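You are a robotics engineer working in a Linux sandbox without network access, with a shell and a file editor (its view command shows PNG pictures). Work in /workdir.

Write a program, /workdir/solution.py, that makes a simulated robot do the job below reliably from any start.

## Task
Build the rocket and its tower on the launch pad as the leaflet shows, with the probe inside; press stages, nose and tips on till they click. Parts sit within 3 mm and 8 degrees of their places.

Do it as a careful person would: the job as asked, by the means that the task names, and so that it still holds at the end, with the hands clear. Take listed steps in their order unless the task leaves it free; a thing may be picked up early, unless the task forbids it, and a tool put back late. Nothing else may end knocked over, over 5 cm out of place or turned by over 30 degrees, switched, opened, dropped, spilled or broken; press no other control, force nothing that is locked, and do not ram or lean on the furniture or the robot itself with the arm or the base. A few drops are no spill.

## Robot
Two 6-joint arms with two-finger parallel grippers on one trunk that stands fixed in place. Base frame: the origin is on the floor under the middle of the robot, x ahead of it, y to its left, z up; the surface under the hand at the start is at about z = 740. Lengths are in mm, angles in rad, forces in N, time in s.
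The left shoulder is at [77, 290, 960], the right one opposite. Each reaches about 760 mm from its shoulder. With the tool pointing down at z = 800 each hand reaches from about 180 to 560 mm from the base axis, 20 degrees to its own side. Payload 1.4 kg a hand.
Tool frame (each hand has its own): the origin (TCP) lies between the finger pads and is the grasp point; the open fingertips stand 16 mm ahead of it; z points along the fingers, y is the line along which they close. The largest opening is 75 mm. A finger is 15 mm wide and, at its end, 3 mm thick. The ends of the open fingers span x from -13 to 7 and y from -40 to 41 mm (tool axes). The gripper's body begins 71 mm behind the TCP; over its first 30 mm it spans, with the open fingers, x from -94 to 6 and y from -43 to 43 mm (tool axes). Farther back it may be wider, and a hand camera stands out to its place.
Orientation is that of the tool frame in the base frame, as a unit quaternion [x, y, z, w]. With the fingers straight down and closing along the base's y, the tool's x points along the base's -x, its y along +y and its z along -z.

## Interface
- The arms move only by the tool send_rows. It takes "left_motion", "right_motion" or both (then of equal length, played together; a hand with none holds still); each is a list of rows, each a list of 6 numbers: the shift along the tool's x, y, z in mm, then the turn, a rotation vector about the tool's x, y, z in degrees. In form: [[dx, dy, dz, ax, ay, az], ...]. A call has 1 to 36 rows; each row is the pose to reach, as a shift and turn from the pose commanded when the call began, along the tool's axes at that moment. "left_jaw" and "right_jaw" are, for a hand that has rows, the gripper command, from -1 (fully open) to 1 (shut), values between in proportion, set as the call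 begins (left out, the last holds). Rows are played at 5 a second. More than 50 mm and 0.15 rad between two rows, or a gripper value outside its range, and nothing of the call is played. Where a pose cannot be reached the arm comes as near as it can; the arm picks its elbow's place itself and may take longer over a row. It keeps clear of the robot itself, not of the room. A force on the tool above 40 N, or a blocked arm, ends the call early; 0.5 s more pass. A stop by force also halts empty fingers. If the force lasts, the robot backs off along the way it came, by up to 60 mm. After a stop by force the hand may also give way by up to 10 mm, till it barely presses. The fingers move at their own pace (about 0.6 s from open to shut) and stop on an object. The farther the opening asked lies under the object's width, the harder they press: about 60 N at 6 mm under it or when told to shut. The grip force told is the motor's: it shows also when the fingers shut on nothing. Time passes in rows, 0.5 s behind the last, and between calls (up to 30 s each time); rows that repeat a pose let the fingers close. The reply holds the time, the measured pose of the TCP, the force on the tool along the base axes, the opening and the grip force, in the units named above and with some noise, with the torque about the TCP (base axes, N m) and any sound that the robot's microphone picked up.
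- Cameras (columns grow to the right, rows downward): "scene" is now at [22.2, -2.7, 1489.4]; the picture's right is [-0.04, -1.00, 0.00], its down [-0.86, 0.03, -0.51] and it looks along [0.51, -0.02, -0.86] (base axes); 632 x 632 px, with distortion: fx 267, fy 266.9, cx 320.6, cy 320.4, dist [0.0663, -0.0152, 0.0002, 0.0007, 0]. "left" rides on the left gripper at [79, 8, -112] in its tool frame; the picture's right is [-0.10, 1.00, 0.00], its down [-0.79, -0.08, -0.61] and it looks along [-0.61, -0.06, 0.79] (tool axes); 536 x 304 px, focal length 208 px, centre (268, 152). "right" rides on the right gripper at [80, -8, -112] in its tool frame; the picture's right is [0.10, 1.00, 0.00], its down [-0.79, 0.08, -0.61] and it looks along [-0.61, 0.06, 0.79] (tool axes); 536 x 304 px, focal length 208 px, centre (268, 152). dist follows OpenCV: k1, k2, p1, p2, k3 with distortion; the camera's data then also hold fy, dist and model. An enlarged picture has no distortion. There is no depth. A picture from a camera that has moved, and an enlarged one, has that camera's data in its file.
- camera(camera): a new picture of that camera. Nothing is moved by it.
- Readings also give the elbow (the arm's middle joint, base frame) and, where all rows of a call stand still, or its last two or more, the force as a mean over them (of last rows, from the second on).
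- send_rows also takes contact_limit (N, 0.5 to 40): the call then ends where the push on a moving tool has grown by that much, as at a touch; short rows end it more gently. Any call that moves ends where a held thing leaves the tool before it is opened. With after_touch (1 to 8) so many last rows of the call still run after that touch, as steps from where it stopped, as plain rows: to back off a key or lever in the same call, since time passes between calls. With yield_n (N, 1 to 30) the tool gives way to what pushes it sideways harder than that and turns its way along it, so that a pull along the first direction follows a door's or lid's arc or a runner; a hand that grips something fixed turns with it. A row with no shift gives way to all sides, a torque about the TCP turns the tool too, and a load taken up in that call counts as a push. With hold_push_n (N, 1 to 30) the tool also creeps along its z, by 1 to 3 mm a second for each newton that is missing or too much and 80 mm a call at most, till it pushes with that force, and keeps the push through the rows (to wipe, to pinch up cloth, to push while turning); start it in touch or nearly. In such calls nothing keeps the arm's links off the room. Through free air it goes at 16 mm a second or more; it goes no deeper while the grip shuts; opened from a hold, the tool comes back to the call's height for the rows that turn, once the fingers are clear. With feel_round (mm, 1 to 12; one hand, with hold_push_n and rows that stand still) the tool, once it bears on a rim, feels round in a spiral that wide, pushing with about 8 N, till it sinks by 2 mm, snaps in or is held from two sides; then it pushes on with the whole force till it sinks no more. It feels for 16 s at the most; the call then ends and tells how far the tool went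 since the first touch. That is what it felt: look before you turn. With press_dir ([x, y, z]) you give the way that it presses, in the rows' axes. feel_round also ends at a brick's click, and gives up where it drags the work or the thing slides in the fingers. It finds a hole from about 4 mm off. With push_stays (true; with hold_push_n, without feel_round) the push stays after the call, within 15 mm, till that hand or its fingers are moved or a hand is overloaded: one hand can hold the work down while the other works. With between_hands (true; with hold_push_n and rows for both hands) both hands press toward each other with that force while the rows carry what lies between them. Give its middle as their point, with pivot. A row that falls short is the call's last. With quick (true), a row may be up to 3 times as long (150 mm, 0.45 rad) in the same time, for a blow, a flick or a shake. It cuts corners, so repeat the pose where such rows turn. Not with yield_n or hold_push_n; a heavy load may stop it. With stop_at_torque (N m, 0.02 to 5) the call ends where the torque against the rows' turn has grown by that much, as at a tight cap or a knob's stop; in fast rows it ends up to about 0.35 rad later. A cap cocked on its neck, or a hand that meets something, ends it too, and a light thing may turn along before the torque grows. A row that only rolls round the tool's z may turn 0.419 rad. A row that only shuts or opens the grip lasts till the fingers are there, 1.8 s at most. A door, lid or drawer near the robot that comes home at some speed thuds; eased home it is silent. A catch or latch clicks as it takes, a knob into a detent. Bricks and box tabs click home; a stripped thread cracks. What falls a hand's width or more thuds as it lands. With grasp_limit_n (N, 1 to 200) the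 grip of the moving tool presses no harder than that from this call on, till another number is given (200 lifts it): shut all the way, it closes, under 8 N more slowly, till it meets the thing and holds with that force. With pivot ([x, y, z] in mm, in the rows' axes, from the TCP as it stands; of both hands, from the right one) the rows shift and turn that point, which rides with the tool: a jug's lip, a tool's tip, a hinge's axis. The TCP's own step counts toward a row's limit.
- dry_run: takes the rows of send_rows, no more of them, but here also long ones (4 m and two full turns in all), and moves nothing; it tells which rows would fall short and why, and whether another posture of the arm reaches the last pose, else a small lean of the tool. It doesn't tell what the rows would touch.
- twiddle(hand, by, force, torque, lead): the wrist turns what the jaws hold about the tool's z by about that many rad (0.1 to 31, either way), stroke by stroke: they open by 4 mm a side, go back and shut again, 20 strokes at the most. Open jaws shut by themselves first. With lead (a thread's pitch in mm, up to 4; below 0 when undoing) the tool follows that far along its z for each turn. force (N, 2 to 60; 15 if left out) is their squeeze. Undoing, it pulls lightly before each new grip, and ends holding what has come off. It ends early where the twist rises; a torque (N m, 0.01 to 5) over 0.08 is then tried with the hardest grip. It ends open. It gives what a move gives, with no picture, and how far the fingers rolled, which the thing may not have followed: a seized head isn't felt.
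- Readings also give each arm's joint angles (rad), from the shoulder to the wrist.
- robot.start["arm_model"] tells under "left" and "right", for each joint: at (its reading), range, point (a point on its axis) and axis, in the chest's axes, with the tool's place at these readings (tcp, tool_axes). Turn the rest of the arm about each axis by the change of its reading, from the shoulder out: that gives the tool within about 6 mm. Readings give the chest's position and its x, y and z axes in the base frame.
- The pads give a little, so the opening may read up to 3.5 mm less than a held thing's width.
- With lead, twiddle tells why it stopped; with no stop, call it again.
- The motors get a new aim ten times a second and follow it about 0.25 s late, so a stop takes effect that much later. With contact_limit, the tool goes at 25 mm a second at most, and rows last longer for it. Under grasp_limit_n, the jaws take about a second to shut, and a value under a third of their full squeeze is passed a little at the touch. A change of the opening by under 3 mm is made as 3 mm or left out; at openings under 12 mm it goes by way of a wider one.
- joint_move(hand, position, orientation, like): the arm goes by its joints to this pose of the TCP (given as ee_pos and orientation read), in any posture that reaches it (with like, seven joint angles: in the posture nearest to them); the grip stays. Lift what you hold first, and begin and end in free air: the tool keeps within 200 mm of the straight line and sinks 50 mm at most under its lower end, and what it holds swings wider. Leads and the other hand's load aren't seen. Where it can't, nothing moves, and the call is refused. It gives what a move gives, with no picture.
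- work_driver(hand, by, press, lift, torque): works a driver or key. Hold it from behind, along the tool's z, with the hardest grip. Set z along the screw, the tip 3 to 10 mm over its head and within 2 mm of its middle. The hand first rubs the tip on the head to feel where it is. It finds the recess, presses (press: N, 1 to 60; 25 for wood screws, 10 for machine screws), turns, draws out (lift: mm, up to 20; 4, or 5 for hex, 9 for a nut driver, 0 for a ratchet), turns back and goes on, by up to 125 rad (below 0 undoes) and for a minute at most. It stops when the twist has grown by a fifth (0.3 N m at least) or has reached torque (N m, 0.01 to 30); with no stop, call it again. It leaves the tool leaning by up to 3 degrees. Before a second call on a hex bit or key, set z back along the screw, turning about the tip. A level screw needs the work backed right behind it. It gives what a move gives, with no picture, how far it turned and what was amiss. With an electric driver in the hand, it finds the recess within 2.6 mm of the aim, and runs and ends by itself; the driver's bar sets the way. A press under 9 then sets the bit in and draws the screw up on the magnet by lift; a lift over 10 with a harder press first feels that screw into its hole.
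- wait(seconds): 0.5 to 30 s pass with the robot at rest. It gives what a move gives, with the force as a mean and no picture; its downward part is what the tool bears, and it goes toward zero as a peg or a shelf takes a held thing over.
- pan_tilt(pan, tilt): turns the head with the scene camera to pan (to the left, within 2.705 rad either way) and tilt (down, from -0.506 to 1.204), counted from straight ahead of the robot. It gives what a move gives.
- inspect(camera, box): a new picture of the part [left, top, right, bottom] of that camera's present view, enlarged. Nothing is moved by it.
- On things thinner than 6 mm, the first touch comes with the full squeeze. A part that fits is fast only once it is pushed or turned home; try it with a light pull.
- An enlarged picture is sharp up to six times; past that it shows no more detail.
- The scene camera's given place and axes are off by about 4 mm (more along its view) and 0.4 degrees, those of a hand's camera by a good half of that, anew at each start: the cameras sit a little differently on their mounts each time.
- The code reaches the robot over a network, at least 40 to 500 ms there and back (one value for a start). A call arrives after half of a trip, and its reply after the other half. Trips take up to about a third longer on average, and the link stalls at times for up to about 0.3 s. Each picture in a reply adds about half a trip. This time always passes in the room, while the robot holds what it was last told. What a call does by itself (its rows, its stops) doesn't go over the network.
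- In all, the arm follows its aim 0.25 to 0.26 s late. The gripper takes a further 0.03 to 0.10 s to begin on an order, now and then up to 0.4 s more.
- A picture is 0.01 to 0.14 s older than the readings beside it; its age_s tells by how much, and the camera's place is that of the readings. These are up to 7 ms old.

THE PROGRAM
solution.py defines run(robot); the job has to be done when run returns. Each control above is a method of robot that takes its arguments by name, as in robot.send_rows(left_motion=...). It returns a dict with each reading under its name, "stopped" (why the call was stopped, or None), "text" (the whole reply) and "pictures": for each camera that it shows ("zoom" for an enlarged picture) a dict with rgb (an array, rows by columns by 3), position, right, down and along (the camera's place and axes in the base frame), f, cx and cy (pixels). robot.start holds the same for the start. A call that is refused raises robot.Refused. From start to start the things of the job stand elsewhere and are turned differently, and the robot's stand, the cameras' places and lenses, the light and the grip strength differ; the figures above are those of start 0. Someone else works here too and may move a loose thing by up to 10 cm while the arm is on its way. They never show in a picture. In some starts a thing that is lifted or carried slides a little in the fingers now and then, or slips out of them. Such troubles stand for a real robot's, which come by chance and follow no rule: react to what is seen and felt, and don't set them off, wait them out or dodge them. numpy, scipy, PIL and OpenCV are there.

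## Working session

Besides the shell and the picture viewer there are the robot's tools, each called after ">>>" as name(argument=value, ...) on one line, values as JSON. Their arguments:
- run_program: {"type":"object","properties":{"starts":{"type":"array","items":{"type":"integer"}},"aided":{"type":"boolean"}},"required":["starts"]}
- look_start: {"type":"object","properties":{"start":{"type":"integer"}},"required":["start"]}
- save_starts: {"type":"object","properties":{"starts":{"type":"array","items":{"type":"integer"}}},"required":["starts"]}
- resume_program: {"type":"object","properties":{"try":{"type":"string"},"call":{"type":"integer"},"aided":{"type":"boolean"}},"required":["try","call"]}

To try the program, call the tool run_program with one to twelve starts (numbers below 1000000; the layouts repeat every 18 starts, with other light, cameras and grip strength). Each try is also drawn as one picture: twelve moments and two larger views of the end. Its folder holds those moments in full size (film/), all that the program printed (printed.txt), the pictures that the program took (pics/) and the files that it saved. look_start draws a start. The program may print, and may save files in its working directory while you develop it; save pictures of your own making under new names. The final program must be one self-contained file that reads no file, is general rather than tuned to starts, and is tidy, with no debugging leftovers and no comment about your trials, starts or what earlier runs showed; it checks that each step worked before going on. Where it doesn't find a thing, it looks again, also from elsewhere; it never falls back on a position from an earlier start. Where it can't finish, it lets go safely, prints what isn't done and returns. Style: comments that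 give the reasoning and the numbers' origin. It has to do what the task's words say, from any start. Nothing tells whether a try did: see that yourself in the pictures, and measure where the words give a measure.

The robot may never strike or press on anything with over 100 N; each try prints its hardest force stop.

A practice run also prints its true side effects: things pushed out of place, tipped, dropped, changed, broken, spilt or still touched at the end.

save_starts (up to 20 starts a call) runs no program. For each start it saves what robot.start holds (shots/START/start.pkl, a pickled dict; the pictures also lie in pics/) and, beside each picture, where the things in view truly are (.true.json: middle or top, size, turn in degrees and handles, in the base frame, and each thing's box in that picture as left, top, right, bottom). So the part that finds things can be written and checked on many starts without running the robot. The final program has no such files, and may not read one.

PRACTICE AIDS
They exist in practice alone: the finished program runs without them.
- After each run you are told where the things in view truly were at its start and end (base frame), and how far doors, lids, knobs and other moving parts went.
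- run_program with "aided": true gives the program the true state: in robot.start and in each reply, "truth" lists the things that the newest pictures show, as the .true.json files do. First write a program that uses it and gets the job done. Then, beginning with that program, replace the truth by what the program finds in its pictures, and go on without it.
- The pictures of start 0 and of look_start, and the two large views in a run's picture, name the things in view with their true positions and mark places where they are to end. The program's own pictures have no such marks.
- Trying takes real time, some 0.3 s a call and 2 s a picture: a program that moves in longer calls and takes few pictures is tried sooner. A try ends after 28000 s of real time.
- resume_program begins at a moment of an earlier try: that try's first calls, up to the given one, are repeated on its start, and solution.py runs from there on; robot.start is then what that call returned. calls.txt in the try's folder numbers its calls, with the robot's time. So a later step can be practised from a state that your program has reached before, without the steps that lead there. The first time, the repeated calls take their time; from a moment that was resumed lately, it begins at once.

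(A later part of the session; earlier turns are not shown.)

>>> run_program(starts=[56,61,62,63,64,67,68,69,70,71,76,83], aided=true)

```text
start 56: the program ran to its end; ended at 1204 s after 294 calls; force stops 0; side effects: none; picture: runs/038_start56/film.png
truly, at the start (base frame, mm): rocket tail middle [414.0, 274.0, 774.0], turned -117.0 degrees; rocket fin middle [388.0, 50.0, 766.0], turned 5.0 degrees; rocket fin middle [391.0, 14.0, 766.0], turned 5.0 degrees; rocket fin middle [395.0, -22.0, 766.0], turned 5.0 degrees; rocket fin middle [398.0, -58.0, 766.0], turned 5.0 degrees; space probe middle [571.0, 379.0, 755.0], turned -130.0 degrees; side booster middle [442.0, 187.0, 777.0], turned -172.0 degrees; side booster middle [478.0, -358.0, 777.0], turned -128.0 degrees; side booster middle [629.0, -155.0, 777.0], turned 139.0 degrees; side booster middle [439.0, -185.0, 777.0], turned 38.0 degrees; launch tower middle [604.0, 164.0, 817.0], turned -110.0 degrees; tower arm middle [514.0, -181.0, 746.0], turned -143.0 degrees; lower tank middle [579.0, 248.0, 767.0], turned 119.0 degrees; tapered collar middle [372.0, 355.0, 755.0], turned 100.0 degrees; upper tank middle [373.0, 174.0, 759.0], turned 162.0 degrees; booster tip middle [388.0, -177.0, 754.0], turned 104.0 degrees
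truly, at the end (base frame, mm): rocket tail middle [629.0, 332.0, 764.0], turned 93.0 degrees; rocket fin middle [388.0, 50.0, 766.0], turned 5.0 degrees; rocket fin middle [391.0, 14.0, 766.0], turned 5.0 degrees; rocket fin middle [395.0, -22.0, 766.0], turned 5.0 degrees; rocket fin middle [398.0, -58.0, 766.0], turned 5.0 degrees; space probe middle [611.0, 432.0, 755.0], turned -95.0 degrees; side booster middle [442.0, 187.0, 777.0], turned -172.0 degrees; side booster middle [478.0, -358.0, 777.0], turned -128.0 degrees; side booster middle [629.0, -155.0, 777.0], turned 139.0 degrees; side booster middle [439.0, -185.0, 777.0], turned 38.0 degrees; launch tower middle [604.0, 164.0, 817.0], turned -110.0 degrees; tower arm middle [514.0, -181.0, 746.0], turned -143.0 degrees; lower tank middle [579.0, 248.0, 767.0], turned 119.0 degrees; tapered collar middle [372.0, 355.0, 755.0], turned 100.0 degrees; upper tank middle [373.0, 174.0, 759.0], turned 162.0 degrees; nose cone middle [653.0, 289.0, 758.0], turned -22.0 degrees
Setback: the tail has slipped out
Setback: the tail is not in the hand
Setback: no way is found to fit the tail
Setback: no way is found to fit the tail
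Setback: no way is found to fit the tail
Setback: no way is found to fit the tail
Not done: tail, fin, fin, fin, fin, booster, booster, booster, booster, tip, tip, tip, tip, lower tank, collar, upper tank, probe, nose, tower, tower arm

start 61: the program ran to its end; ended at 1391 s after 778 calls; force stops 0; side effects: none; picture: runs/038_start61/film.png
truly, at the start (base frame, mm): rocket tail middle [307.0, 127.0, 774.0], turned -125.0 degrees; rocket fin middle [214.0, 12.0, 766.0], turned 34.0 degrees; rocket fin middle [234.0, -18.0, 766.0], turned 34.0 degrees; rocket fin middle [254.0, -48.0, 766.0], turned 34.0 degrees; rocket fin middle [273.0, -78.0, 766.0], turned 34.0 degrees; space probe middle [534.0, 118.0, 755.0], turned 82.0 degrees; side booster middle [363.0, -201.0, 777.0], turned -5.0 degrees; side booster middle [453.0, -246.0, 777.0], turned 166.0 degrees; side booster middle [206.0, -229.0, 777.0], turned 85.0 degrees; side booster middle [524.0, -148.0, 777.0], turned 32.0 degrees; launch tower middle [484.0, 162.0, 817.0], turned -116.0 degrees; tower arm middle [525.0, -350.0, 746.0], turned -115.0 degrees; lower tank middle [401.0, 115.0, 767.0], turned 74.0 degrees; tapered collar middle [520.0, 283.0, 755.0], turned -177.0 degrees; upper tank middle [261.0, 321.0, 759.0], turned 170.0 degrees; nose cone middle [535.0, -54.0, 758.0], turned 98.0 degrees
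truly, at the end (base frame, mm): rocket tail middle [410.0, -69.0, 787.0], turned 180.0 degrees; rocket fin middle [374.0, -69.0, 791.0], turned 180.0 degrees; rocket fin middle [410.0, -105.0, 791.0], turned -90.0 degrees; rocket fin middle [411.0, -33.0, 791.0], turned 90.0 degrees; side booster middle [377.0, -35.0, 790.0], turned 12.0 degrees; side booster middle [444.0, -102.0, 790.0], turned 124.0 degrees; side booster middle [377.0, -103.0, 790.0], turned -144.0 degrees; side booster middle [444.0, -36.0, 790.0], turned 87.0 degrees; launch tower middle [410.0, 21.0, 830.0], turned 180.0 degrees; tower arm middle [410.0, -6.0, 898.0], turned -90.0 degrees; lower tank middle [410.0, -69.0, 840.0], turned 127.0 degrees; tapered collar middle [410.0, -69.0, 874.0], turned 123.0 degrees; upper tank middle [410.0, -69.0, 899.0], turned 8.0 degrees; nose cone middle [410.0, -69.0, 939.0], turned 176.0 degrees; booster tip middle [444.0, -36.0, 833.0], turned 107.0 degrees; booster tip middle [377.0, -103.0, 833.0], turned -177.0 degrees
Setback: the probe is not where it was
The rocket and its tower are built.

start 62: the program ran to its end; ended at 1370 s after 765 calls; force stops 0; side effects: none; picture: runs/038_start62/film.png
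truly, at the start (base frame, mm): rocket tail middle [350.0, 298.0, 774.0], turned -97.0 degrees; rocket fin middle [301.0, 18.0, 766.0], turned 13.0 degrees; rocket fin middle [309.0, -17.0, 766.0], turned 13.0 degrees; rocket fin middle [317.0, -52.0, 766.0], turned 13.0 degrees; rocket fin middle [325.0, -87.0, 766.0], turned 13.0 degrees; space probe middle [252.0, 257.0, 755.0], turned -45.0 degrees; side booster middle [336.0, -185.0, 777.0], turned -150.0 degrees; side booster middle [401.0, -259.0, 777.0], turned -175.0 degrees; side booster middle [273.0, -299.0, 777.0], turned -62.0 degrees; side booster middle [392.0, -360.0, 777.0], turned -156.0 degrees; launch tower middle [473.0, 121.0, 817.0], turned -74.0 degrees; tower arm middle [503.0, -315.0, 746.0], turned 172.0 degrees; lower tank middle [447.0, 206.0, 767.0], turned -26.0 degrees; tapered collar middle [394.0, 417.0, 755.0], turned -51.0 degrees; upper tank middle [552.0, 228.0, 759.0], turned 160.0 degrees; nose cone middle [539.0, 125.0, 758.0], turned 131.0 degrees
truly, at the end (base frame, mm): rocket tail middle [461.0, -69.0, 787.0], turned -90.0 degrees; rocket fin middle [424.0, -69.0, 791.0], turned -180.0 degrees; rocket fin middle [460.0, -106.0, 791.0], turned -90.0 degrees; rocket fin middle [461.0, -33.0, 791.0], turned 90.0 degrees; rocket fin middle [497.0, -69.0, 791.0], turned 0.0 degrees; side booster middle [427.0, -35.0, 790.0], turned -131.0 degrees; side booster middle [494.0, -36.0, 790.0], turned 167.0 degrees; side booster middle [427.0, -102.0, 790.0], turned -108.0 degrees; side booster middle [494.0, -102.0, 790.0], turned 103.0 degrees; launch tower middle [460.0, 20.0, 830.0], turned 179.0 degrees; tower arm middle [459.0, -8.0, 898.0], turned -91.0 degrees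; lower tank middle [461.0, -69.0, 840.0], turned -51.0 degrees; tapered collar middle [461.0, -69.0, 874.0], turned -66.0 degrees; upper tank middle [461.0, -69.0, 899.0], turned 116.0 degrees; nose cone middle [461.0, -69.0, 939.0], turned -113.0 degrees; booster tip middle [494.0, -102.0, 833.0], turned 106.0 degrees
Setback: the tail has slid in the fingers
The rocket and its tower are built.

start 63: the program ran to its end; ended at 1396 s after 766 calls; force stops 0; side effects: none; picture: runs/038_start63/film.png
truly, at the start (base frame, mm): rocket tail middle [698.0, 159.0, 774.0], turned -31.0 degrees; rocket fin middle [381.0, 99.0, 766.0], turned 6.0 degrees; rocket fin middle [385.0, 64.0, 766.0], turned 6.0 degrees; rocket fin middle [389.0, 28.0, 766.0], turned 6.0 degrees; rocket fin middle [393.0, -8.0, 766.0], turned 6.0 degrees; space probe middle [455.0, 126.0, 755.0], turned 95.0 degrees; side booster middle [425.0, -164.0, 777.0], turned -119.0 degrees; side booster middle [429.0, -416.0, 777.0], turned 16.0 degrees; side booster middle [470.0, -320.0, 777.0], turned 97.0 degrees; side booster middle [521.0, -352.0, 777.0], turned 92.0 degrees; launch tower middle [564.0, 237.0, 817.0], turned -97.0 degrees; tower arm middle [525.0, -103.0, 746.0], turned 8.0 degrees; lower tank middle [666.0, 332.0, 767.0], turned -98.0 degrees; tapered collar middle [442.0, 388.0, 755.0], turned 33.0 degrees; upper tank middle [324.0, 170.0, 759.0], turned 5.0 degrees; nose cone middle [391.0, 250.0, 758.0], turned 163.0 degrees
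truly, at the end (base frame, mm): rocket tail middle [560.0, 31.0, 787.0], turned -91.0 degrees; rocket fin middle [560.0, 67.0, 791.0], turned 89.0 degrees; rocket fin middle [560.0, -6.0, 791.0], turned -91.0 degrees; rocket fin middle [524.0, 31.0, 791.0], turned 179.0 degrees; side booster middle [593.0, -2.0, 790.0], turned -111.0 degrees; side booster middle [527.0, -2.0, 790.0], turned 67.0 degrees; side booster middle [527.0, 64.0, 790.0], turned 106.0 degrees; side booster middle [593.0, 64.0, 790.0], turned 150.0 degrees; launch tower middle [560.0, 121.0, 830.0], turned -90.0 degrees; tower arm middle [560.0, 93.0, 898.0], turned -90.0 degrees; lower tank middle [560.0, 31.0, 840.0], turned -99.0 degrees; tapered collar middle [560.0, 31.0, 874.0], turned -18.0 degrees; upper tank middle [560.0, 31.0, 899.0], turned -44.0 degrees; nose cone middle [560.0, 31.0, 939.0], turned -167.0 degrees; booster tip middle [527.0, 64.0, 833.0], turned -70.0 degrees; booster tip middle [593.0, 64.0, 833.0], turned 57.0 degrees
The rocket and its tower are built.

start 64: the program ran to its end; ended at 1330 s after 779 calls; force stops 0; side effects: none; picture: runs/038_start64/film.png
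truly, at the start (base frame, mm): rocket tail middle [424.0, 344.0, 774.0], turned 56.0 degrees; rocket fin middle [360.0, 144.0, 766.0], turned -23.0 degrees; rocket fin middle [346.0, 111.0, 766.0], turned -23.0 degrees; rocket fin middle [332.0, 78.0, 766.0], turned -23.0 degrees; rocket fin middle [317.0, 45.0, 766.0], turned -23.0 degrees; space probe middle [624.0, 170.0, 755.0], turned 123.0 degrees; side booster middle [496.0, -276.0, 777.0], turned -25.0 degrees; side booster middle [506.0, -76.0, 777.0], turned -118.0 degrees; side booster middle [577.0, -124.0, 777.0], turned 39.0 degrees; side booster middle [333.0, -120.0, 777.0], turned -86.0 degrees; launch tower middle [456.0, 200.0, 817.0], turned -109.0 degrees; tower arm middle [523.0, -187.0, 746.0], turned 175.0 degrees; lower tank middle [391.0, 257.0, 767.0], turned 150.0 degrees; tapered collar middle [377.0, 441.0, 755.0], turned -3.0 degrees; upper tank middle [576.0, 283.0, 759.0], turned -108.0 degrees; nose cone middle [530.0, 407.0, 758.0], turned -121.0 degrees
truly, at the end (base frame, mm): rocket tail middle [510.0, 31.0, 787.0], turned -1.0 degrees; rocket fin middle [474.0, 31.0, 791.0], turned 179.0 degrees; rocket fin middle [547.0, 30.0, 791.0], turned -1.0 degrees; rocket fin middle [511.0, 67.0, 791.0], turned 89.0 degrees; rocket fin middle [509.0, -6.0, 791.0], turned -91.0 degrees; side booster middle [477.0, -2.0, 790.0], turned 15.0 degrees; side booster middle [477.0, 64.0, 790.0], turned -108.0 degrees; side booster middle [544.0, 64.0, 790.0], turned 58.0 degrees; side booster middle [544.0, -2.0, 790.0], turned -67.0 degrees; launch tower middle [510.0, 121.0, 830.0], turned -90.0 degrees; tower arm middle [509.0, 94.0, 898.0], turned -90.0 degrees; lower tank middle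 [510.0, 31.0, 840.0], turned -157.0 degrees; tapered collar middle [510.0, 31.0, 874.0], turned 43.0 degrees; upper tank middle [510.0, 31.0, 899.0], turned -100.0 degrees; nose cone middle [510.0, 31.0, 939.0], turned -141.0 degrees; booster tip middle [477.0, 64.0, 833.0], turned -180.0 degrees
The rocket and its tower are built.

start 67: the program crashed; ended at 283 s after 46 calls; force stops 0; side effects: none; picture: runs/038_start67/film.png
truly, at the start (base frame, mm): rocket tail middle [570.0, 344.0, 774.0], turned -101.0 degrees; rocket fin middle [436.0, 158.0, 766.0], turned -1.0 degrees; rocket fin middle [435.0, 122.0, 766.0], turned -1.0 degrees; rocket fin middle [434.0, 86.0, 766.0], turned -1.0 degrees; rocket fin middle [433.0, 50.0, 766.0], turned -1.0 degrees; space probe middle [384.0, 263.0, 755.0], turned -5.0 degrees; side booster middle [506.0, 210.0, 777.0], turned -43.0 degrees; side booster middle [402.0, -1.0, 777.0], turned -103.0 degrees; side booster middle [579.0, -209.0, 777.0], turned 98.0 degrees; side booster middle [690.0, -45.0, 777.0], turned -73.0 degrees; launch tower middle [687.0, 201.0, 817.0], turned -68.0 degrees; tower arm middle [612.0, -86.0, 746.0], turned 174.0 degrees; lower tank middle [415.0, 467.0, 767.0], turned 87.0 degrees; tapered collar middle [332.0, 366.0, 755.0], turned -138.0 degrees; upper tank middle [489.0, 288.0, 759.0], turned -42.0 degrees; nose cone middle [690.0, 340.0, 758.0], turned 83.0 degrees
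truly, at the end (base frame, mm): rocket tail middle [570.0, 344.0, 774.0], turned -101.0 degrees; rocket fin middle [436.0, 158.0, 766.0], turned -1.0 degrees; rocket fin middle [435.0, 122.0, 766.0], turned -1.0 degrees; rocket fin middle [434.0, 86.0, 766.0], turned -1.0 degrees; rocket fin middle [433.0, 50.0, 766.0], turned -1.0 degrees; space probe middle [384.0, 263.0, 755.0], turned -5.0 degrees; side booster middle [506.0, 210.0, 777.0], turned -43.0 degrees; side booster middle [402.0, -1.0, 777.0], turned -103.0 degrees; side booster middle [579.0, -209.0, 777.0], turned 98.0 degrees; side booster middle [690.0, -45.0, 777.0], turned -73.0 degrees; launch tower middle [687.0, 201.0, 817.0], turned -68.0 degrees; tower arm middle [612.0, -86.0, 746.0], turned 174.0 degrees; lower tank middle [415.0, 467.0, 767.0], turned 87.0 degrees; tapered collar middle [332.0, 366.0, 755.0], turned -138.0 degrees; upper tank middle [489.0, 288.0, 759.0], turned -42.0 degrees; nose cone middle [690.0, 340.0, 758.0], turned 83.0 degrees
Traceback (most recent call last):
  File "solution.py", line 2628, in run
    job.work();job.finish()
    ~~~~~~~~^^
  File "solution.py", line 2521, in work
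    self.prepare()
    ~~~~~~~~~~~~^^
  File "solution.py", line 2446, in prepare
    self.calibrate(arm)
    ~~~~~~~~~~~~~~^^^^^
  File "solution.py", line 1788, in calibrate
    self.travel(arm, np.clip(q, Q_MIN, Q_MAX))
    ~~~~~~~~~~~^^^^^^^^^^^^^^^^^^^^^^^^^^^^^^^
  File "solution.py", line 1908, in travel
    arm.follow(*travel_path(arm, q, self.room(arm.held), self.load(arm)), **options)
    ~~~~~~~~~~^^^^^^^^^^^^^^^^^^^^^^^^^^^^^^^^^^^^^^^^^^^^^^^^^^^^^^^^^^^^^^^^^^^^^^
  File "solution.py", line 1127, in follow
    raise Setback(f'the {self.name} arm was stopped on its way')
<run_path>.Setback: the left arm was stopped on its way

start 68: the program ran to its end; ended at 1507 s after 1022 calls; force stops 0; side effects: none; picture: runs/038_start68/film.png
truly, at the start (base frame, mm): rocket tail middle [386.0, 240.0, 774.0], turned 155.0 degrees; rocket fin middle [347.0, 121.0, 766.0], turned -5.0 degrees; rocket fin middle [344.0, 85.0, 766.0], turned -5.0 degrees; rocket fin middle [341.0, 49.0, 766.0], turned -5.0 degrees; rocket fin middle [338.0, 13.0, 766.0], turned -5.0 degrees; space probe middle [303.0, 319.0, 755.0], turned -147.0 degrees; side booster middle [362.0, -260.0, 777.0], turned -122.0 degrees; side booster middle [658.0, -42.0, 777.0], turned -34.0 degrees; side booster middle [653.0, -248.0, 777.0], turned 180.0 degrees; side booster middle [350.0, -63.0, 777.0], turned 170.0 degrees; launch tower middle [463.0, 241.0, 817.0], turned -78.0 degrees; tower arm middle [643.0, -120.0, 746.0], turned 8.0 degrees; lower tank middle [338.0, 476.0, 767.0], turned -2.0 degrees; tapered collar middle [575.0, 326.0, 755.0], turned 167.0 degrees; upper tank middle [676.0, 74.0, 759.0], turned -180.0 degrees; nose cone middle [430.0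, 470.0, 758.0], turned 42.0 degrees
truly, at the end (base frame, mm): rocket tail middle [388.0, -167.0, 774.0], turned 88.0 degrees; rocket fin middle [346.0, 120.0, 766.0], turned -4.0 degrees; rocket fin middle [344.0, 84.0, 766.0], turned -4.0 degrees; rocket fin middle [424.0, -169.0, 778.0], turned -2.0 degrees; rocket fin middle [431.0, 345.0, 760.0], turned 16.0 degrees; space probe middle [303.0, 319.0, 755.0], turned -147.0 degrees; side booster middle [362.0, -260.0, 777.0], turned -122.0 degrees; side booster middle [658.0, -42.0, 777.0], turned -34.0 degrees; side booster middle [653.0, -248.0, 777.0], turned 180.0 degrees; side booster middle [350.0, -63.0, 777.0], turned 170.0 degrees; launch tower middle [463.0, 241.0, 817.0], turned -78.0 degrees; tower arm middle [643.0, -120.0, 746.0], turned 8.0 degrees; lower tank middle [338.0, 476.0, 767.0], turned -2.0 degrees; tapered collar middle [575.0, 326.0, 755.0], turned 167.0 degrees; upper tank middle [676.0, 74.0, 759.0], turned -180.0 degrees; nose cone middle [430.0, 470.0, 758.0], turned 42.0 degrees
Setback: the tail is not where it was
Setback: the tail does not go in
Setback: the tail is not as it was left
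Setback: the tail does not go in
Setback: the tail is not as it was left
Not done: tail, fin, fin, fin, booster, booster, booster, booster, tip, tip, tip, tip, lower tank, collar, upper tank, probe, nose, tower, tower arm

start 69: the program ran to its end; ended at 1774 s after 951 calls; force stops 0; side effects: none; picture: runs/038_start69/film.png
truly, at the start (base frame, mm): rocket tail middle [390.0, 144.0, 774.0], turned -4.0 degrees; rocket fin middle [441.0, -7.0, 766.0], turned -2.0 degrees; rocket fin middle [440.0, -43.0, 766.0], turned -2.0 degrees; rocket fin middle [439.0, -79.0, 766.0], turned -2.0 degrees; rocket fin middle [438.0, -115.0, 766.0], turned -2.0 degrees; space probe middle [416.0, 59.0, 755.0], turned 138.0 degrees; side booster middle [621.0, -239.0, 777.0], turned -101.0 degrees; side booster middle [333.0, -45.0, 777.0], turned 148.0 degrees; side booster middle [583.0, -133.0, 777.0], turned -39.0 degrees; side booster middle [555.0, -246.0, 777.0], turned -108.0 degrees; launch tower middle [522.0, 131.0, 817.0], turned -105.0 degrees; tower arm middle [383.0, -267.0, 746.0], turned -89.0 degrees; lower tank middle [486.0, 377.0, 767.0], turned 113.0 degrees; tapered collar middle [651.0, 310.0, 755.0], turned 143.0 degrees; upper tank middle [720.0, 228.0, 759.0], turned 65.0 degrees; nose cone middle [421.0, 239.0, 758.0], turned -170.0 degrees
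truly, at the end (base frame, mm): rocket tail middle [562.0, -19.0, 787.0], turned 0.0 degrees; rocket fin middle [562.0, 18.0, 791.0], turned 90.0 degrees; rocket fin middle [526.0, -19.0, 791.0], turned -180.0 degrees; rocket fin middle [563.0, -55.0, 791.0], turned -90.0 degrees; rocket fin middle [598.0, -18.0, 791.0], turned 0.0 degrees; side booster middle [529.0, -52.0, 790.0], turned -71.0 degrees; side booster middle [596.0, -51.0, 790.0], turned 168.0 degrees; side booster middle [595.0, 15.0, 790.0], turned -18.0 degrees; side booster middle [529.0, 14.0, 790.0], turned -123.0 degrees; launch tower middle [561.0, 72.0, 830.0], turned -90.0 degrees; tower arm middle [561.0, 44.0, 898.0], turned -90.0 degrees; lower tank middle [562.0, -19.0, 840.0], turned 53.0 degrees; tapered collar middle [562.0, -19.0, 874.0], turned 102.0 degrees; upper tank middle [562.0, -19.0, 899.0], turned 87.0 degrees; nose cone middle [562.0, -19.0, 939.0], turned 163.0 degrees; booster tip middle [529.0, -52.0, 833.0], turned -176.0 degrees
Setback: the right arm did not get where it was sent
Setback: the tip is not where it was
Setback: the lower tank does not come over its seat
The rocket and its tower are built.

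start 70: the program ran to its end; ended at 1283 s after 778 calls; force stops 0; side effects: none; picture: runs/038_start70/film.png
truly, at the start (base frame, mm): rocket tail middle [423.0, 320.0, 774.0], turned 115.0 degrees; rocket fin middle [322.0, 28.0, 766.0], turned -14.0 degrees; rocket fin middle [313.0, -7.0, 766.0], turned -14.0 degrees; rocket fin middle [304.0, -42.0, 766.0], turned -14.0 degrees; rocket fin middle [296.0, -77.0, 766.0], turned -14.0 degrees; space probe middle [306.0, 111.0, 755.0], turned 129.0 degrees; side booster middle [569.0, -371.0, 777.0], turned 16.0 degrees; side booster middle [287.0, -263.0, 777.0], turned 7.0 degrees; side booster middle [613.0, -298.0, 777.0], turned -109.0 degrees; side booster middle [356.0, -304.0, 777.0], turned 163.0 degrees; launch tower middle [521.0, 151.0, 817.0], turned -72.0 degrees; tower arm middle [465.0, -301.0, 746.0], turned 63.0 degrees; lower tank middle [576.0, 260.0, 767.0], turned 26.0 degrees; tapered collar middle [606.0, 63.0, 755.0], turned 109.0 degrees; upper tank middle [433.0, 112.0, 759.0], turned -3.0 degrees; nose cone middle [395.0, 237.0, 758.0], turned 82.0 degrees
truly, at the end (base frame, mm): rocket tail middle [460.0, -69.0, 787.0], turned 0.0 degrees; rocket fin middle [496.0, -69.0, 791.0], turned 0.0 degrees; rocket fin middle [460.0, -33.0, 791.0], turned 90.0 degrees; rocket fin middle [460.0, -106.0, 791.0], turned -90.0 degrees; rocket fin middle [424.0, -69.0, 791.0], turned 180.0 degrees; side booster middle [494.0, -36.0, 790.0], turned 63.0 degrees; side booster middle [427.0, -102.0, 790.0], turned -37.0 degrees; side booster middle [427.0, -35.0, 790.0], turned -151.0 degrees; side booster middle [493.0, -102.0, 790.0], turned -169.0 degrees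; launch tower middle [460.0, 21.0, 830.0], turned 180.0 degrees; tower arm middle [459.0, -7.0, 898.0], turned -90.0 degrees; lower tank middle [460.0, -69.0, 840.0], turned -50.0 degrees; tapered collar middle [460.0, -69.0, 874.0], turned 30.0 degrees; upper tank middle [460.0, -69.0, 899.0], turned -43.0 degrees; nose cone middle [460.0, -69.0, 939.0], turned 70.0 degrees; booster tip middle [427.0, -35.0, 833.0], turned -93.0 degrees
The rocket and its tower are built.

start 71: the program ran to its end; ended at 1322 s after 498 calls; force stops 0; side effects: none; picture: runs/038_start71/film.png
truly, at the start (base frame, mm): rocket tail middle [491.0, 234.0, 774.0], turned -70.0 degrees; rocket fin middle [417.0, 113.0, 766.0], turned 2.0 degrees; rocket fin middle [419.0, 77.0, 766.0], turned 2.0 degrees; rocket fin middle [420.0, 41.0, 766.0], turned 2.0 degrees; rocket fin middle [421.0, 5.0, 766.0], turned 2.0 degrees; space probe middle [609.0, 323.0, 755.0], turned -19.0 degrees; side booster middle [361.0, 233.0, 777.0], turned -9.0 degrees; side booster middle [646.0, -273.0, 777.0], turned -26.0 degrees; side booster middle [379.0, -79.0, 777.0], turned -31.0 degrees; side booster middle [732.0, -44.0, 777.0], turned 90.0 degrees; launch tower middle [580.0, 207.0, 817.0], turned -114.0 degrees; tower arm middle [551.0, -124.0, 746.0], turned 155.0 degrees; lower tank middle [482.0, 458.0, 767.0], turned 15.0 degrees; tapered collar middle [351.0, 435.0, 755.0], turned -102.0 degrees; upper tank middle [399.0, 323.0, 759.0], turned -117.0 degrees; nose cone middle [687.0, 202.0, 758.0], turned 16.0 degrees
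truly, at the end (base frame, mm): rocket tail middle [568.0, -34.0, 787.0], turned 112.0 degrees; rocket fin middle [418.0, 112.0, 766.0], turned 2.0 degrees; rocket fin middle [419.0, 76.0, 766.0], turned 2.0 degrees; rocket fin middle [420.0, 40.0, 766.0], turned 2.0 degrees; rocket fin middle [371.0, -1.0, 760.0], turned 46.0 degrees; space probe middle [609.0, 323.0, 755.0], turned -19.0 degrees; side booster middle [361.0, 233.0, 777.0], turned -9.0 degrees; side booster middle [646.0, -273.0, 777.0], turned -26.0 degrees; side booster middle [379.0, -79.0, 777.0], turned -31.0 degrees; side booster middle [732.0, -44.0, 777.0], turned 90.0 degrees; launch tower middle [580.0, 207.0, 817.0], turned -113.0 degrees; tower arm middle [551.0, -124.0, 746.0], turned 155.0 degrees; lower tank middle [482.0, 458.0, 767.0], turned 15.0 degrees; tapered collar middle [351.0, 435.0, 755.0], turned -102.0 degrees; upper tank middle [399.0, 323.0, 759.0], turned -117.0 degrees; nose cone middle [390.0, 557.0, 758.0], turned 58.0 degrees
Setback: the nose is not between the fingers
Setback: the tail is not as it was left
Setback: the fin does not go in
Setback: the tail has slipped out
Setback: the tail is not in the hand
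Setback: no way is found to fit the tail
Setback: no way is found to fit the tail
Setback: no way is found to fit the tail
Not done: tail, fin, fin, fin, fin, booster, booster, booster, booster, tip, tip, tip, tip, lower tank, collar, upper tank, probe, nose, tower, tower arm

start 76: the program ran to its end; ended at 1148 s after 736 calls; force stops 0; side effects: none; picture: runs/038_start76/film.png
truly, at the start (base frame, mm): rocket tail middle [303.0, 76.0, 774.0], turned 105.0 degrees; rocket fin middle [211.0, -80.0, 766.0], turned 8.0 degrees; rocket fin middle [217.0, -116.0, 766.0], turned 8.0 degrees; rocket fin middle [222.0, -152.0, 766.0], turned 8.0 degrees; rocket fin middle [227.0, -187.0, 766.0], turned 8.0 degrees; space probe middle [497.0, 254.0, 755.0], turned 124.0 degrees; side booster middle [301.0, -201.0, 777.0], turned 129.0 degrees; side booster middle [476.0, -265.0, 777.0], turned 67.0 degrees; side booster middle [403.0, -586.0, 777.0], turned -76.0 degrees; side booster middle [242.0, -372.0, 777.0], turned 133.0 degrees; launch tower middle [482.0, 74.0, 817.0], turned -118.0 degrees; tower arm middle [401.0, -269.0, 746.0], turned 139.0 degrees; lower tank middle [378.0, 112.0, 767.0], turned 15.0 degrees; tapered collar middle [301.0, 284.0, 755.0], turned 54.0 degrees; upper tank middle [290.0, 157.0, 759.0], turned 176.0 degrees; nose cone middle [295.0, -11.0, 758.0], turned -58.0 degrees
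truly, at the end (base frame, mm): rocket tail middle [410.0, -119.0, 787.0], turned 90.0 degrees; rocket fin middle [410.0, -155.0, 791.0], turned -90.0 degrees; rocket fin middle [446.0, -119.0, 791.0], turned 0.0 degrees; rocket fin middle [410.0, -83.0, 791.0], turned 90.0 degrees; rocket fin middle [374.0, -119.0, 791.0], turned -180.0 degrees; side booster middle [377.0, -86.0, 790.0], turned -14.0 degrees; side booster middle [444.0, -152.0, 790.0], turned 23.0 degrees; side booster middle [444.0, -86.0, 790.0], turned 20.0 degrees; side booster middle [377.0, -152.0, 790.0], turned -65.0 degrees; launch tower middle [410.0, -29.0, 830.0], turned 180.0 degrees; tower arm middle [409.0, -56.0, 898.0], turned -90.0 degrees; lower tank middle [410.0, -119.0, 840.0], turned 48.0 degrees; tapered collar middle [410.0, -119.0, 874.0], turned 69.0 degrees; upper tank middle [410.0, -119.0, 899.0], turned -169.0 degrees; nose cone middle [410.0, -119.0, 939.0], turned 70.0 degrees; booster tip middle [444.0, -86.0, 833.0], turned 7.0 degrees
The rocket and its tower are built.

start 83: the program ran to its end; ended at 545 s after 297 calls; force stops 4, the hardest at 40 N; side effects: none; picture: runs/038_start83/film.png
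truly, at the start (base frame, mm): rocket tail middle [341.0, 137.0, 774.0], turned -121.0 degrees; rocket fin middle [361.0, -20.0, 766.0], turned 14.0 degrees; rocket fin middle [370.0, -55.0, 766.0], turned 14.0 degrees; rocket fin middle [379.0, -90.0, 766.0], turned 14.0 degrees; rocket fin middle [388.0, -125.0, 766.0], turned 14.0 degrees; space probe middle [626.0, 148.0, 755.0], turned 153.0 degrees; side booster middle [471.0, -394.0, 777.0], turned -119.0 degrees; side booster middle [359.0, -316.0, 777.0], turned -101.0 degrees; side booster middle [679.0, 21.0, 777.0], turned 73.0 degrees; side booster middle [550.0, -323.0, 777.0], turned 125.0 degrees; launch tower middle [656.0, 204.0, 817.0], turned -111.0 degrees; tower arm middle [632.0, -181.0, 746.0], turned -66.0 degrees; lower tank middle [521.0, 370.0, 767.0], turned 17.0 degrees; tapered collar middle [464.0, 137.0, 755.0], turned -81.0 degrees; upper tank middle [462.0, 282.0, 759.0], turned -66.0 degrees; nose cone middle [651.0, 301.0, 758.0], turned -35.0 degrees
truly, at the end (base frame, mm): rocket tail middle [560.0, -19.0, 787.0], turned -179.0 degrees; rocket fin middle [554.0, 19.0, 756.0], turned -107.0 degrees; rocket fin middle [596.0, -19.0, 791.0], turned 1.0 degrees; rocket fin middle [559.0, 17.0, 791.0], turned 91.0 degrees; rocket fin middle [559.0, -56.0, 792.0], turned -95.0 degrees; space probe middle [626.0, 148.0, 755.0], turned 153.0 degrees; side booster middle [471.0, -394.0, 777.0], turned -119.0 degrees; side booster middle [359.0, -316.0, 777.0], turned -101.0 degrees; side booster middle [679.0, 21.0, 777.0], turned 73.0 degrees; side booster middle [550.0, -323.0, 777.0], turned 125.0 degrees; launch tower middle [656.0, 204.0, 817.0], turned -111.0 degrees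; tower arm middle [632.0, -181.0, 746.0], turned -66.0 degrees; lower tank middle [521.0, 370.0, 767.0], turned 17.0 degrees; tapered collar middle [464.0, 137.0, 755.0], turned -81.0 degrees; upper tank middle [462.0, 282.0, 759.0], turned -66.0 degrees; nose cone middle [651.0, 301.0, 758.0], turned -35.0 degrees
Setback: the tail has slid in the fingers
Setback: the fin has slipped out
Setback: the fin is not in the hand
Setback: the tail is not as it was left
Setback: no way is found to fit the fin
Setback: the right arm was stopped on its way
Setback: the right arm did not get where it was sent
Setback: the right arm was stopped on its way
Setback: no way is found to fit the fin
Setback: the right arm was stopped on its way
Setback: the right arm was stopped on its way
Setback: no way is found to fit the fin
Setback: the right arm did not get where it was sent
Not done: fin, booster, booster, booster, booster, tip, tip, tip, tip, lower tank, collar, upper tank, probe, nose, tower, tower arm
```

```bash
cd /workdir; ls; wc -l src/*.py; ls runs | tail -30
```

```text
__pycache__
bak
body.py
boxfit.py
bundle.py
dev.py
dims.py
ed.py
exp1.py
exp2.py
exp3.py
exp4.py
exp5.py
exp6.py
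hooks.py
kin.py
kin_test.py
lib.py
m.py
mk.sh
mk2.sh
mont.py
pics
plot.py
pv.py
replay.py
resume.sh
runs
sc.py
shots
solution.py
src
start0
t1.py
t10.py
t11.py
t2.py
t20.py
t21.py
t22.py
t23.py
t24.py
t25.py
t26.py
t27.py
t28.py
t29.py
t3.py
t30.py
t31.py
t32.py
t33.py
t34.py
t35.py
t36.py
t37.py
t38.py
t39.py
t4.py
t40.py
t41.py
t5.py
t6.py
t7.py
t8.py
t9.py
tiles
tj.py
tmp
tools.py
tr.py
truth.py
turnfit.py
v.sh
    78 src/p0_head.py
   162 src/p1_shapes.py
   120 src/p2_kinematics.py
   162 src/p3_edges.py
   197 src/p4_parts.py
   178 src/p5_belief.py
   306 src/p6_arm.py
   213 src/p7_plan.py
   211 src/p8_find.py
   287 src/p8b_scene.py
   639 src/p9_job.py
  2553 total
029_start47
029_start49
029_start53
030_start41
031_start41
032_start41
033_start41
034_start41
035_start41
036_start54
036_start55
036_start57
036_start58
036_start59
036_start60
036_start65
036_start66
037_start65
038_start56
038_start61
038_start62
038_start63
038_start64
038_start67
038_start68
038_start69
038_start70
038_start71
038_start76
038_start83
```

```bash
cd /workdir; cat v.sh; cat mk2.sh; cat hooks.py; cat body.py; cat resume.sh; cat ed.py
```

```text
#!/bin/bash
# compact view of a log: v.sh run [from-pattern] [lines]
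sed -n "/${2:-.}/,\$p" runs/$1/log.txt | grep -v "found\|  pic \|travel\|stops so far" | awk '/hover/{h++;next} /slide|press/{n++;last=$0;next} {if(h)printf "      (%d hovers)\n",h; if(n)printf "      (%d) %s\n",n,last; h=0;n=0;print}' | sed 's/  */ /g' | cut -c1-${W:-130} | grep -v "lifted True\|gripped" | head -${3:-60}
#!/bin/bash
cd /workdir; cat src/p*.py hooks.py $1 > solution.py; python3 -m py_compile solution.py
import pickle,time,os,traceback
from PIL import Image
class Dev:
    n=0;t0=time.time();f=None;save=True;plans=0;last=None
    def log(s,*a):
        if s.f is None: s.f=open('log.txt','w');np.set_printoptions(precision=2,suppress=True,linewidth=190)
        print(*[round(float(x),2) if isinstance(x,(float,np.floating)) else x for x in a],file=s.f,flush=True)
    def clock(s): return round(time.time()-s.t0)
    def reply(s,arm,r):
        if arm.name+'_contact_force' in r: s.last=r
        for l in r['text'].split('\n'):
            if l.startswith(('heard','stopped')): s.log('    !!',l)
    def checkpoint(s,job):
        os.makedirs('ck',exist_ok=True);G=globals();names={id(v):k for k,v in G.items() if isinstance(v,(type,Kind))}
        class P(pickle.Pickler):
            def persistent_id(p,o):
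                if o is job.robot: return 'ROBOT'
                if isinstance(o,Picture): o.blurred={};o.rgb=o.rgb[:1,:1]
                return names.get(id(o)) if isinstance(o,Kind) or (isinstance(o,type) and o.__module__==Kind.__module__) else None
        with open('ck/%d.pkl'%s.calls,'wb') as f: P(f).dump(job)
    def restore(s,path,robot):
        G=globals()
        class U(pickle.Unpickler):
            def persistent_load(u,k): return robot if k=='ROBOT' else G[k]
        if robot is not None: robot.n=s.calls=int(os.path.basename(path)[:-4])
        return U(open(path,'rb')).load()
    def force(s,arm): return s.last[arm.name+'_contact_force']
    def plan(s,plan,tiles):
        s.plans+=1
        if s.plans==1: pickle.dump([dict(rgb=t.rgb.astype('u1'),f=t.f,cx=t.centre[0]+.5,cy=t.centre[1]+.5,position=t.given[:3,3],right=t.given[:3,0],down=t.given[:3,1],along=t.given[:3,2]) for t in tiles],open('tiles.pkl','wb'))
    def observed(s,job,pic,camera,bodies):
        s.n+=1
        s.log('      pic',s.n,' '.join('%s:%d/%.2f/%.1f'%(b.kind.name[:4]+b.kind.name[-1],*b.last) for b in bodies if getattr(b,'last',(0,))[0]))
        truth=getattr(job.robot,'truth',None)
        if truth:
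            for b in bodies[-1:]:
                if getattr(b,'last',(0,))[0] and len(bodies)<25:
                    c=apply(b.world(),b.kind.shape.centre)
                    t=min(truth,key=lambda t:np.linalg.norm(c-t['centre']))
                    if np.linalg.norm(c-t['centre'])<15: s.log('      pic err',b.kind.name,c-t['centre'],'tilt',np.degrees(np.arccos(min(b.world()[2,2],1))),t['tilt'])
        if not s.save: return
        arm=camera.parent
        if arm and not np.abs(pic.turn-np.eye(4)).any():
            pickle.dump(dict(n=s.n,pic=s.pics,cam=camera.world()@pic.turn,tool=arm.world(),opening=arm.opening,bodies=[(b.kind.name,b.world(),b.built,b is arm.held,getattr(b,'last',None) if b in bodies else None) for b in job.bodies()]),s.sf);s.sf.flush()
        th=job.things(camera.parent);E=Edges(pic,camera.world()@pic.turn,th,range(len(th)))
        im=pic.rgb.clip(0,255).astype('u1').copy()
        if len(E.pixel):
            off,st=E.match(2.5)
            for p,o,t in zip(E.pixel,off,st): cv2.circle(im,tuple(np.round(p*4).astype(int).tolist()),2,(0,255,0) if t>.2 and abs(o)<1.3 else (255,0,255),-1,cv2.LINE_AA,2)
        cv2.putText(im,str(s.n),(4,16),0,.5,(0,255,255))
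        os.makedirs('ov',exist_ok=True);Image.fromarray(im).save('ov/%03d.jpg'%s.n,quality=88)
DEV=Dev()
class Spy:
    """Wraps the robot; keeps a trace of all calls and logs unusual reply lines."""
    STD=('clock','left_','right_','chest','head pan','left joints allow','right joints allow','heard','stopped','stops so far')
    def __init__(s,robot):
        s._r=robot;s.start=robot.start;s.Refused=robot.Refused;s.n=0;s.f=open('trace.pkl','wb');DEV.sf=open('scenes2.pkl','wb');DEV.pics=-1;s.truth=None
    def __getattr__(s,name):
        fn=getattr(s._r,name)
        def call(**k):
            r=fn(**k);s.n+=1
            if 'truth' in r: s.truth=r['truth']
            odd=[l for l in r['text'].split('\n') if l.strip() and not l.startswith(s.STD)]
            if name in('camera','inspect'): DEV.pics+=1
            else:
                for l in odd: DEV.log('    ##',s.n,name,l[:260])
            pickle.dump((s.n,name,k,{a:b for a,b in r.items() if a!='pictures'},DEV.extra),s.f);s.f.flush();DEV.extra=None
            DEV.calls=s.n
            return r
        return call
DEV.extra=None;DEV.calls=0
def run(robot):
    job=Job(Spy(robot))
    try:
        job.work();job.finish()
    except Exception:
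        DEV.log(traceback.format_exc());raise
    DEV.log('end',DEV.clock())
#!/bin/bash
# resume.sh RUN CALL : builds a solution.py that goes on from that checkpoint
cat > tmp/body_resume.py <<F
def run(robot):
    job=DEV.restore('/workdir/runs/$1/ck/$2.pkl',Spy(robot))
    try:
        job.complete();job.finish()
    except Exception:
        DEV.log(traceback.format_exc());raise
    DEV.log('end',DEV.clock())
F
./mk2.sh tmp/body_resume.py
def sub(path, old, new, count=1):
    s=open(path).read()
    assert s.count(old)>=1, (path, old)
    open(path,'w').write(s.replace(old,new,count))
def between(path, start, end, new):
    s=open(path).read()
    a=s.index(start);b=s.index(end,a) if end else len(s)
    open(path,'w').write(s[:a]+new+s[b:])
```

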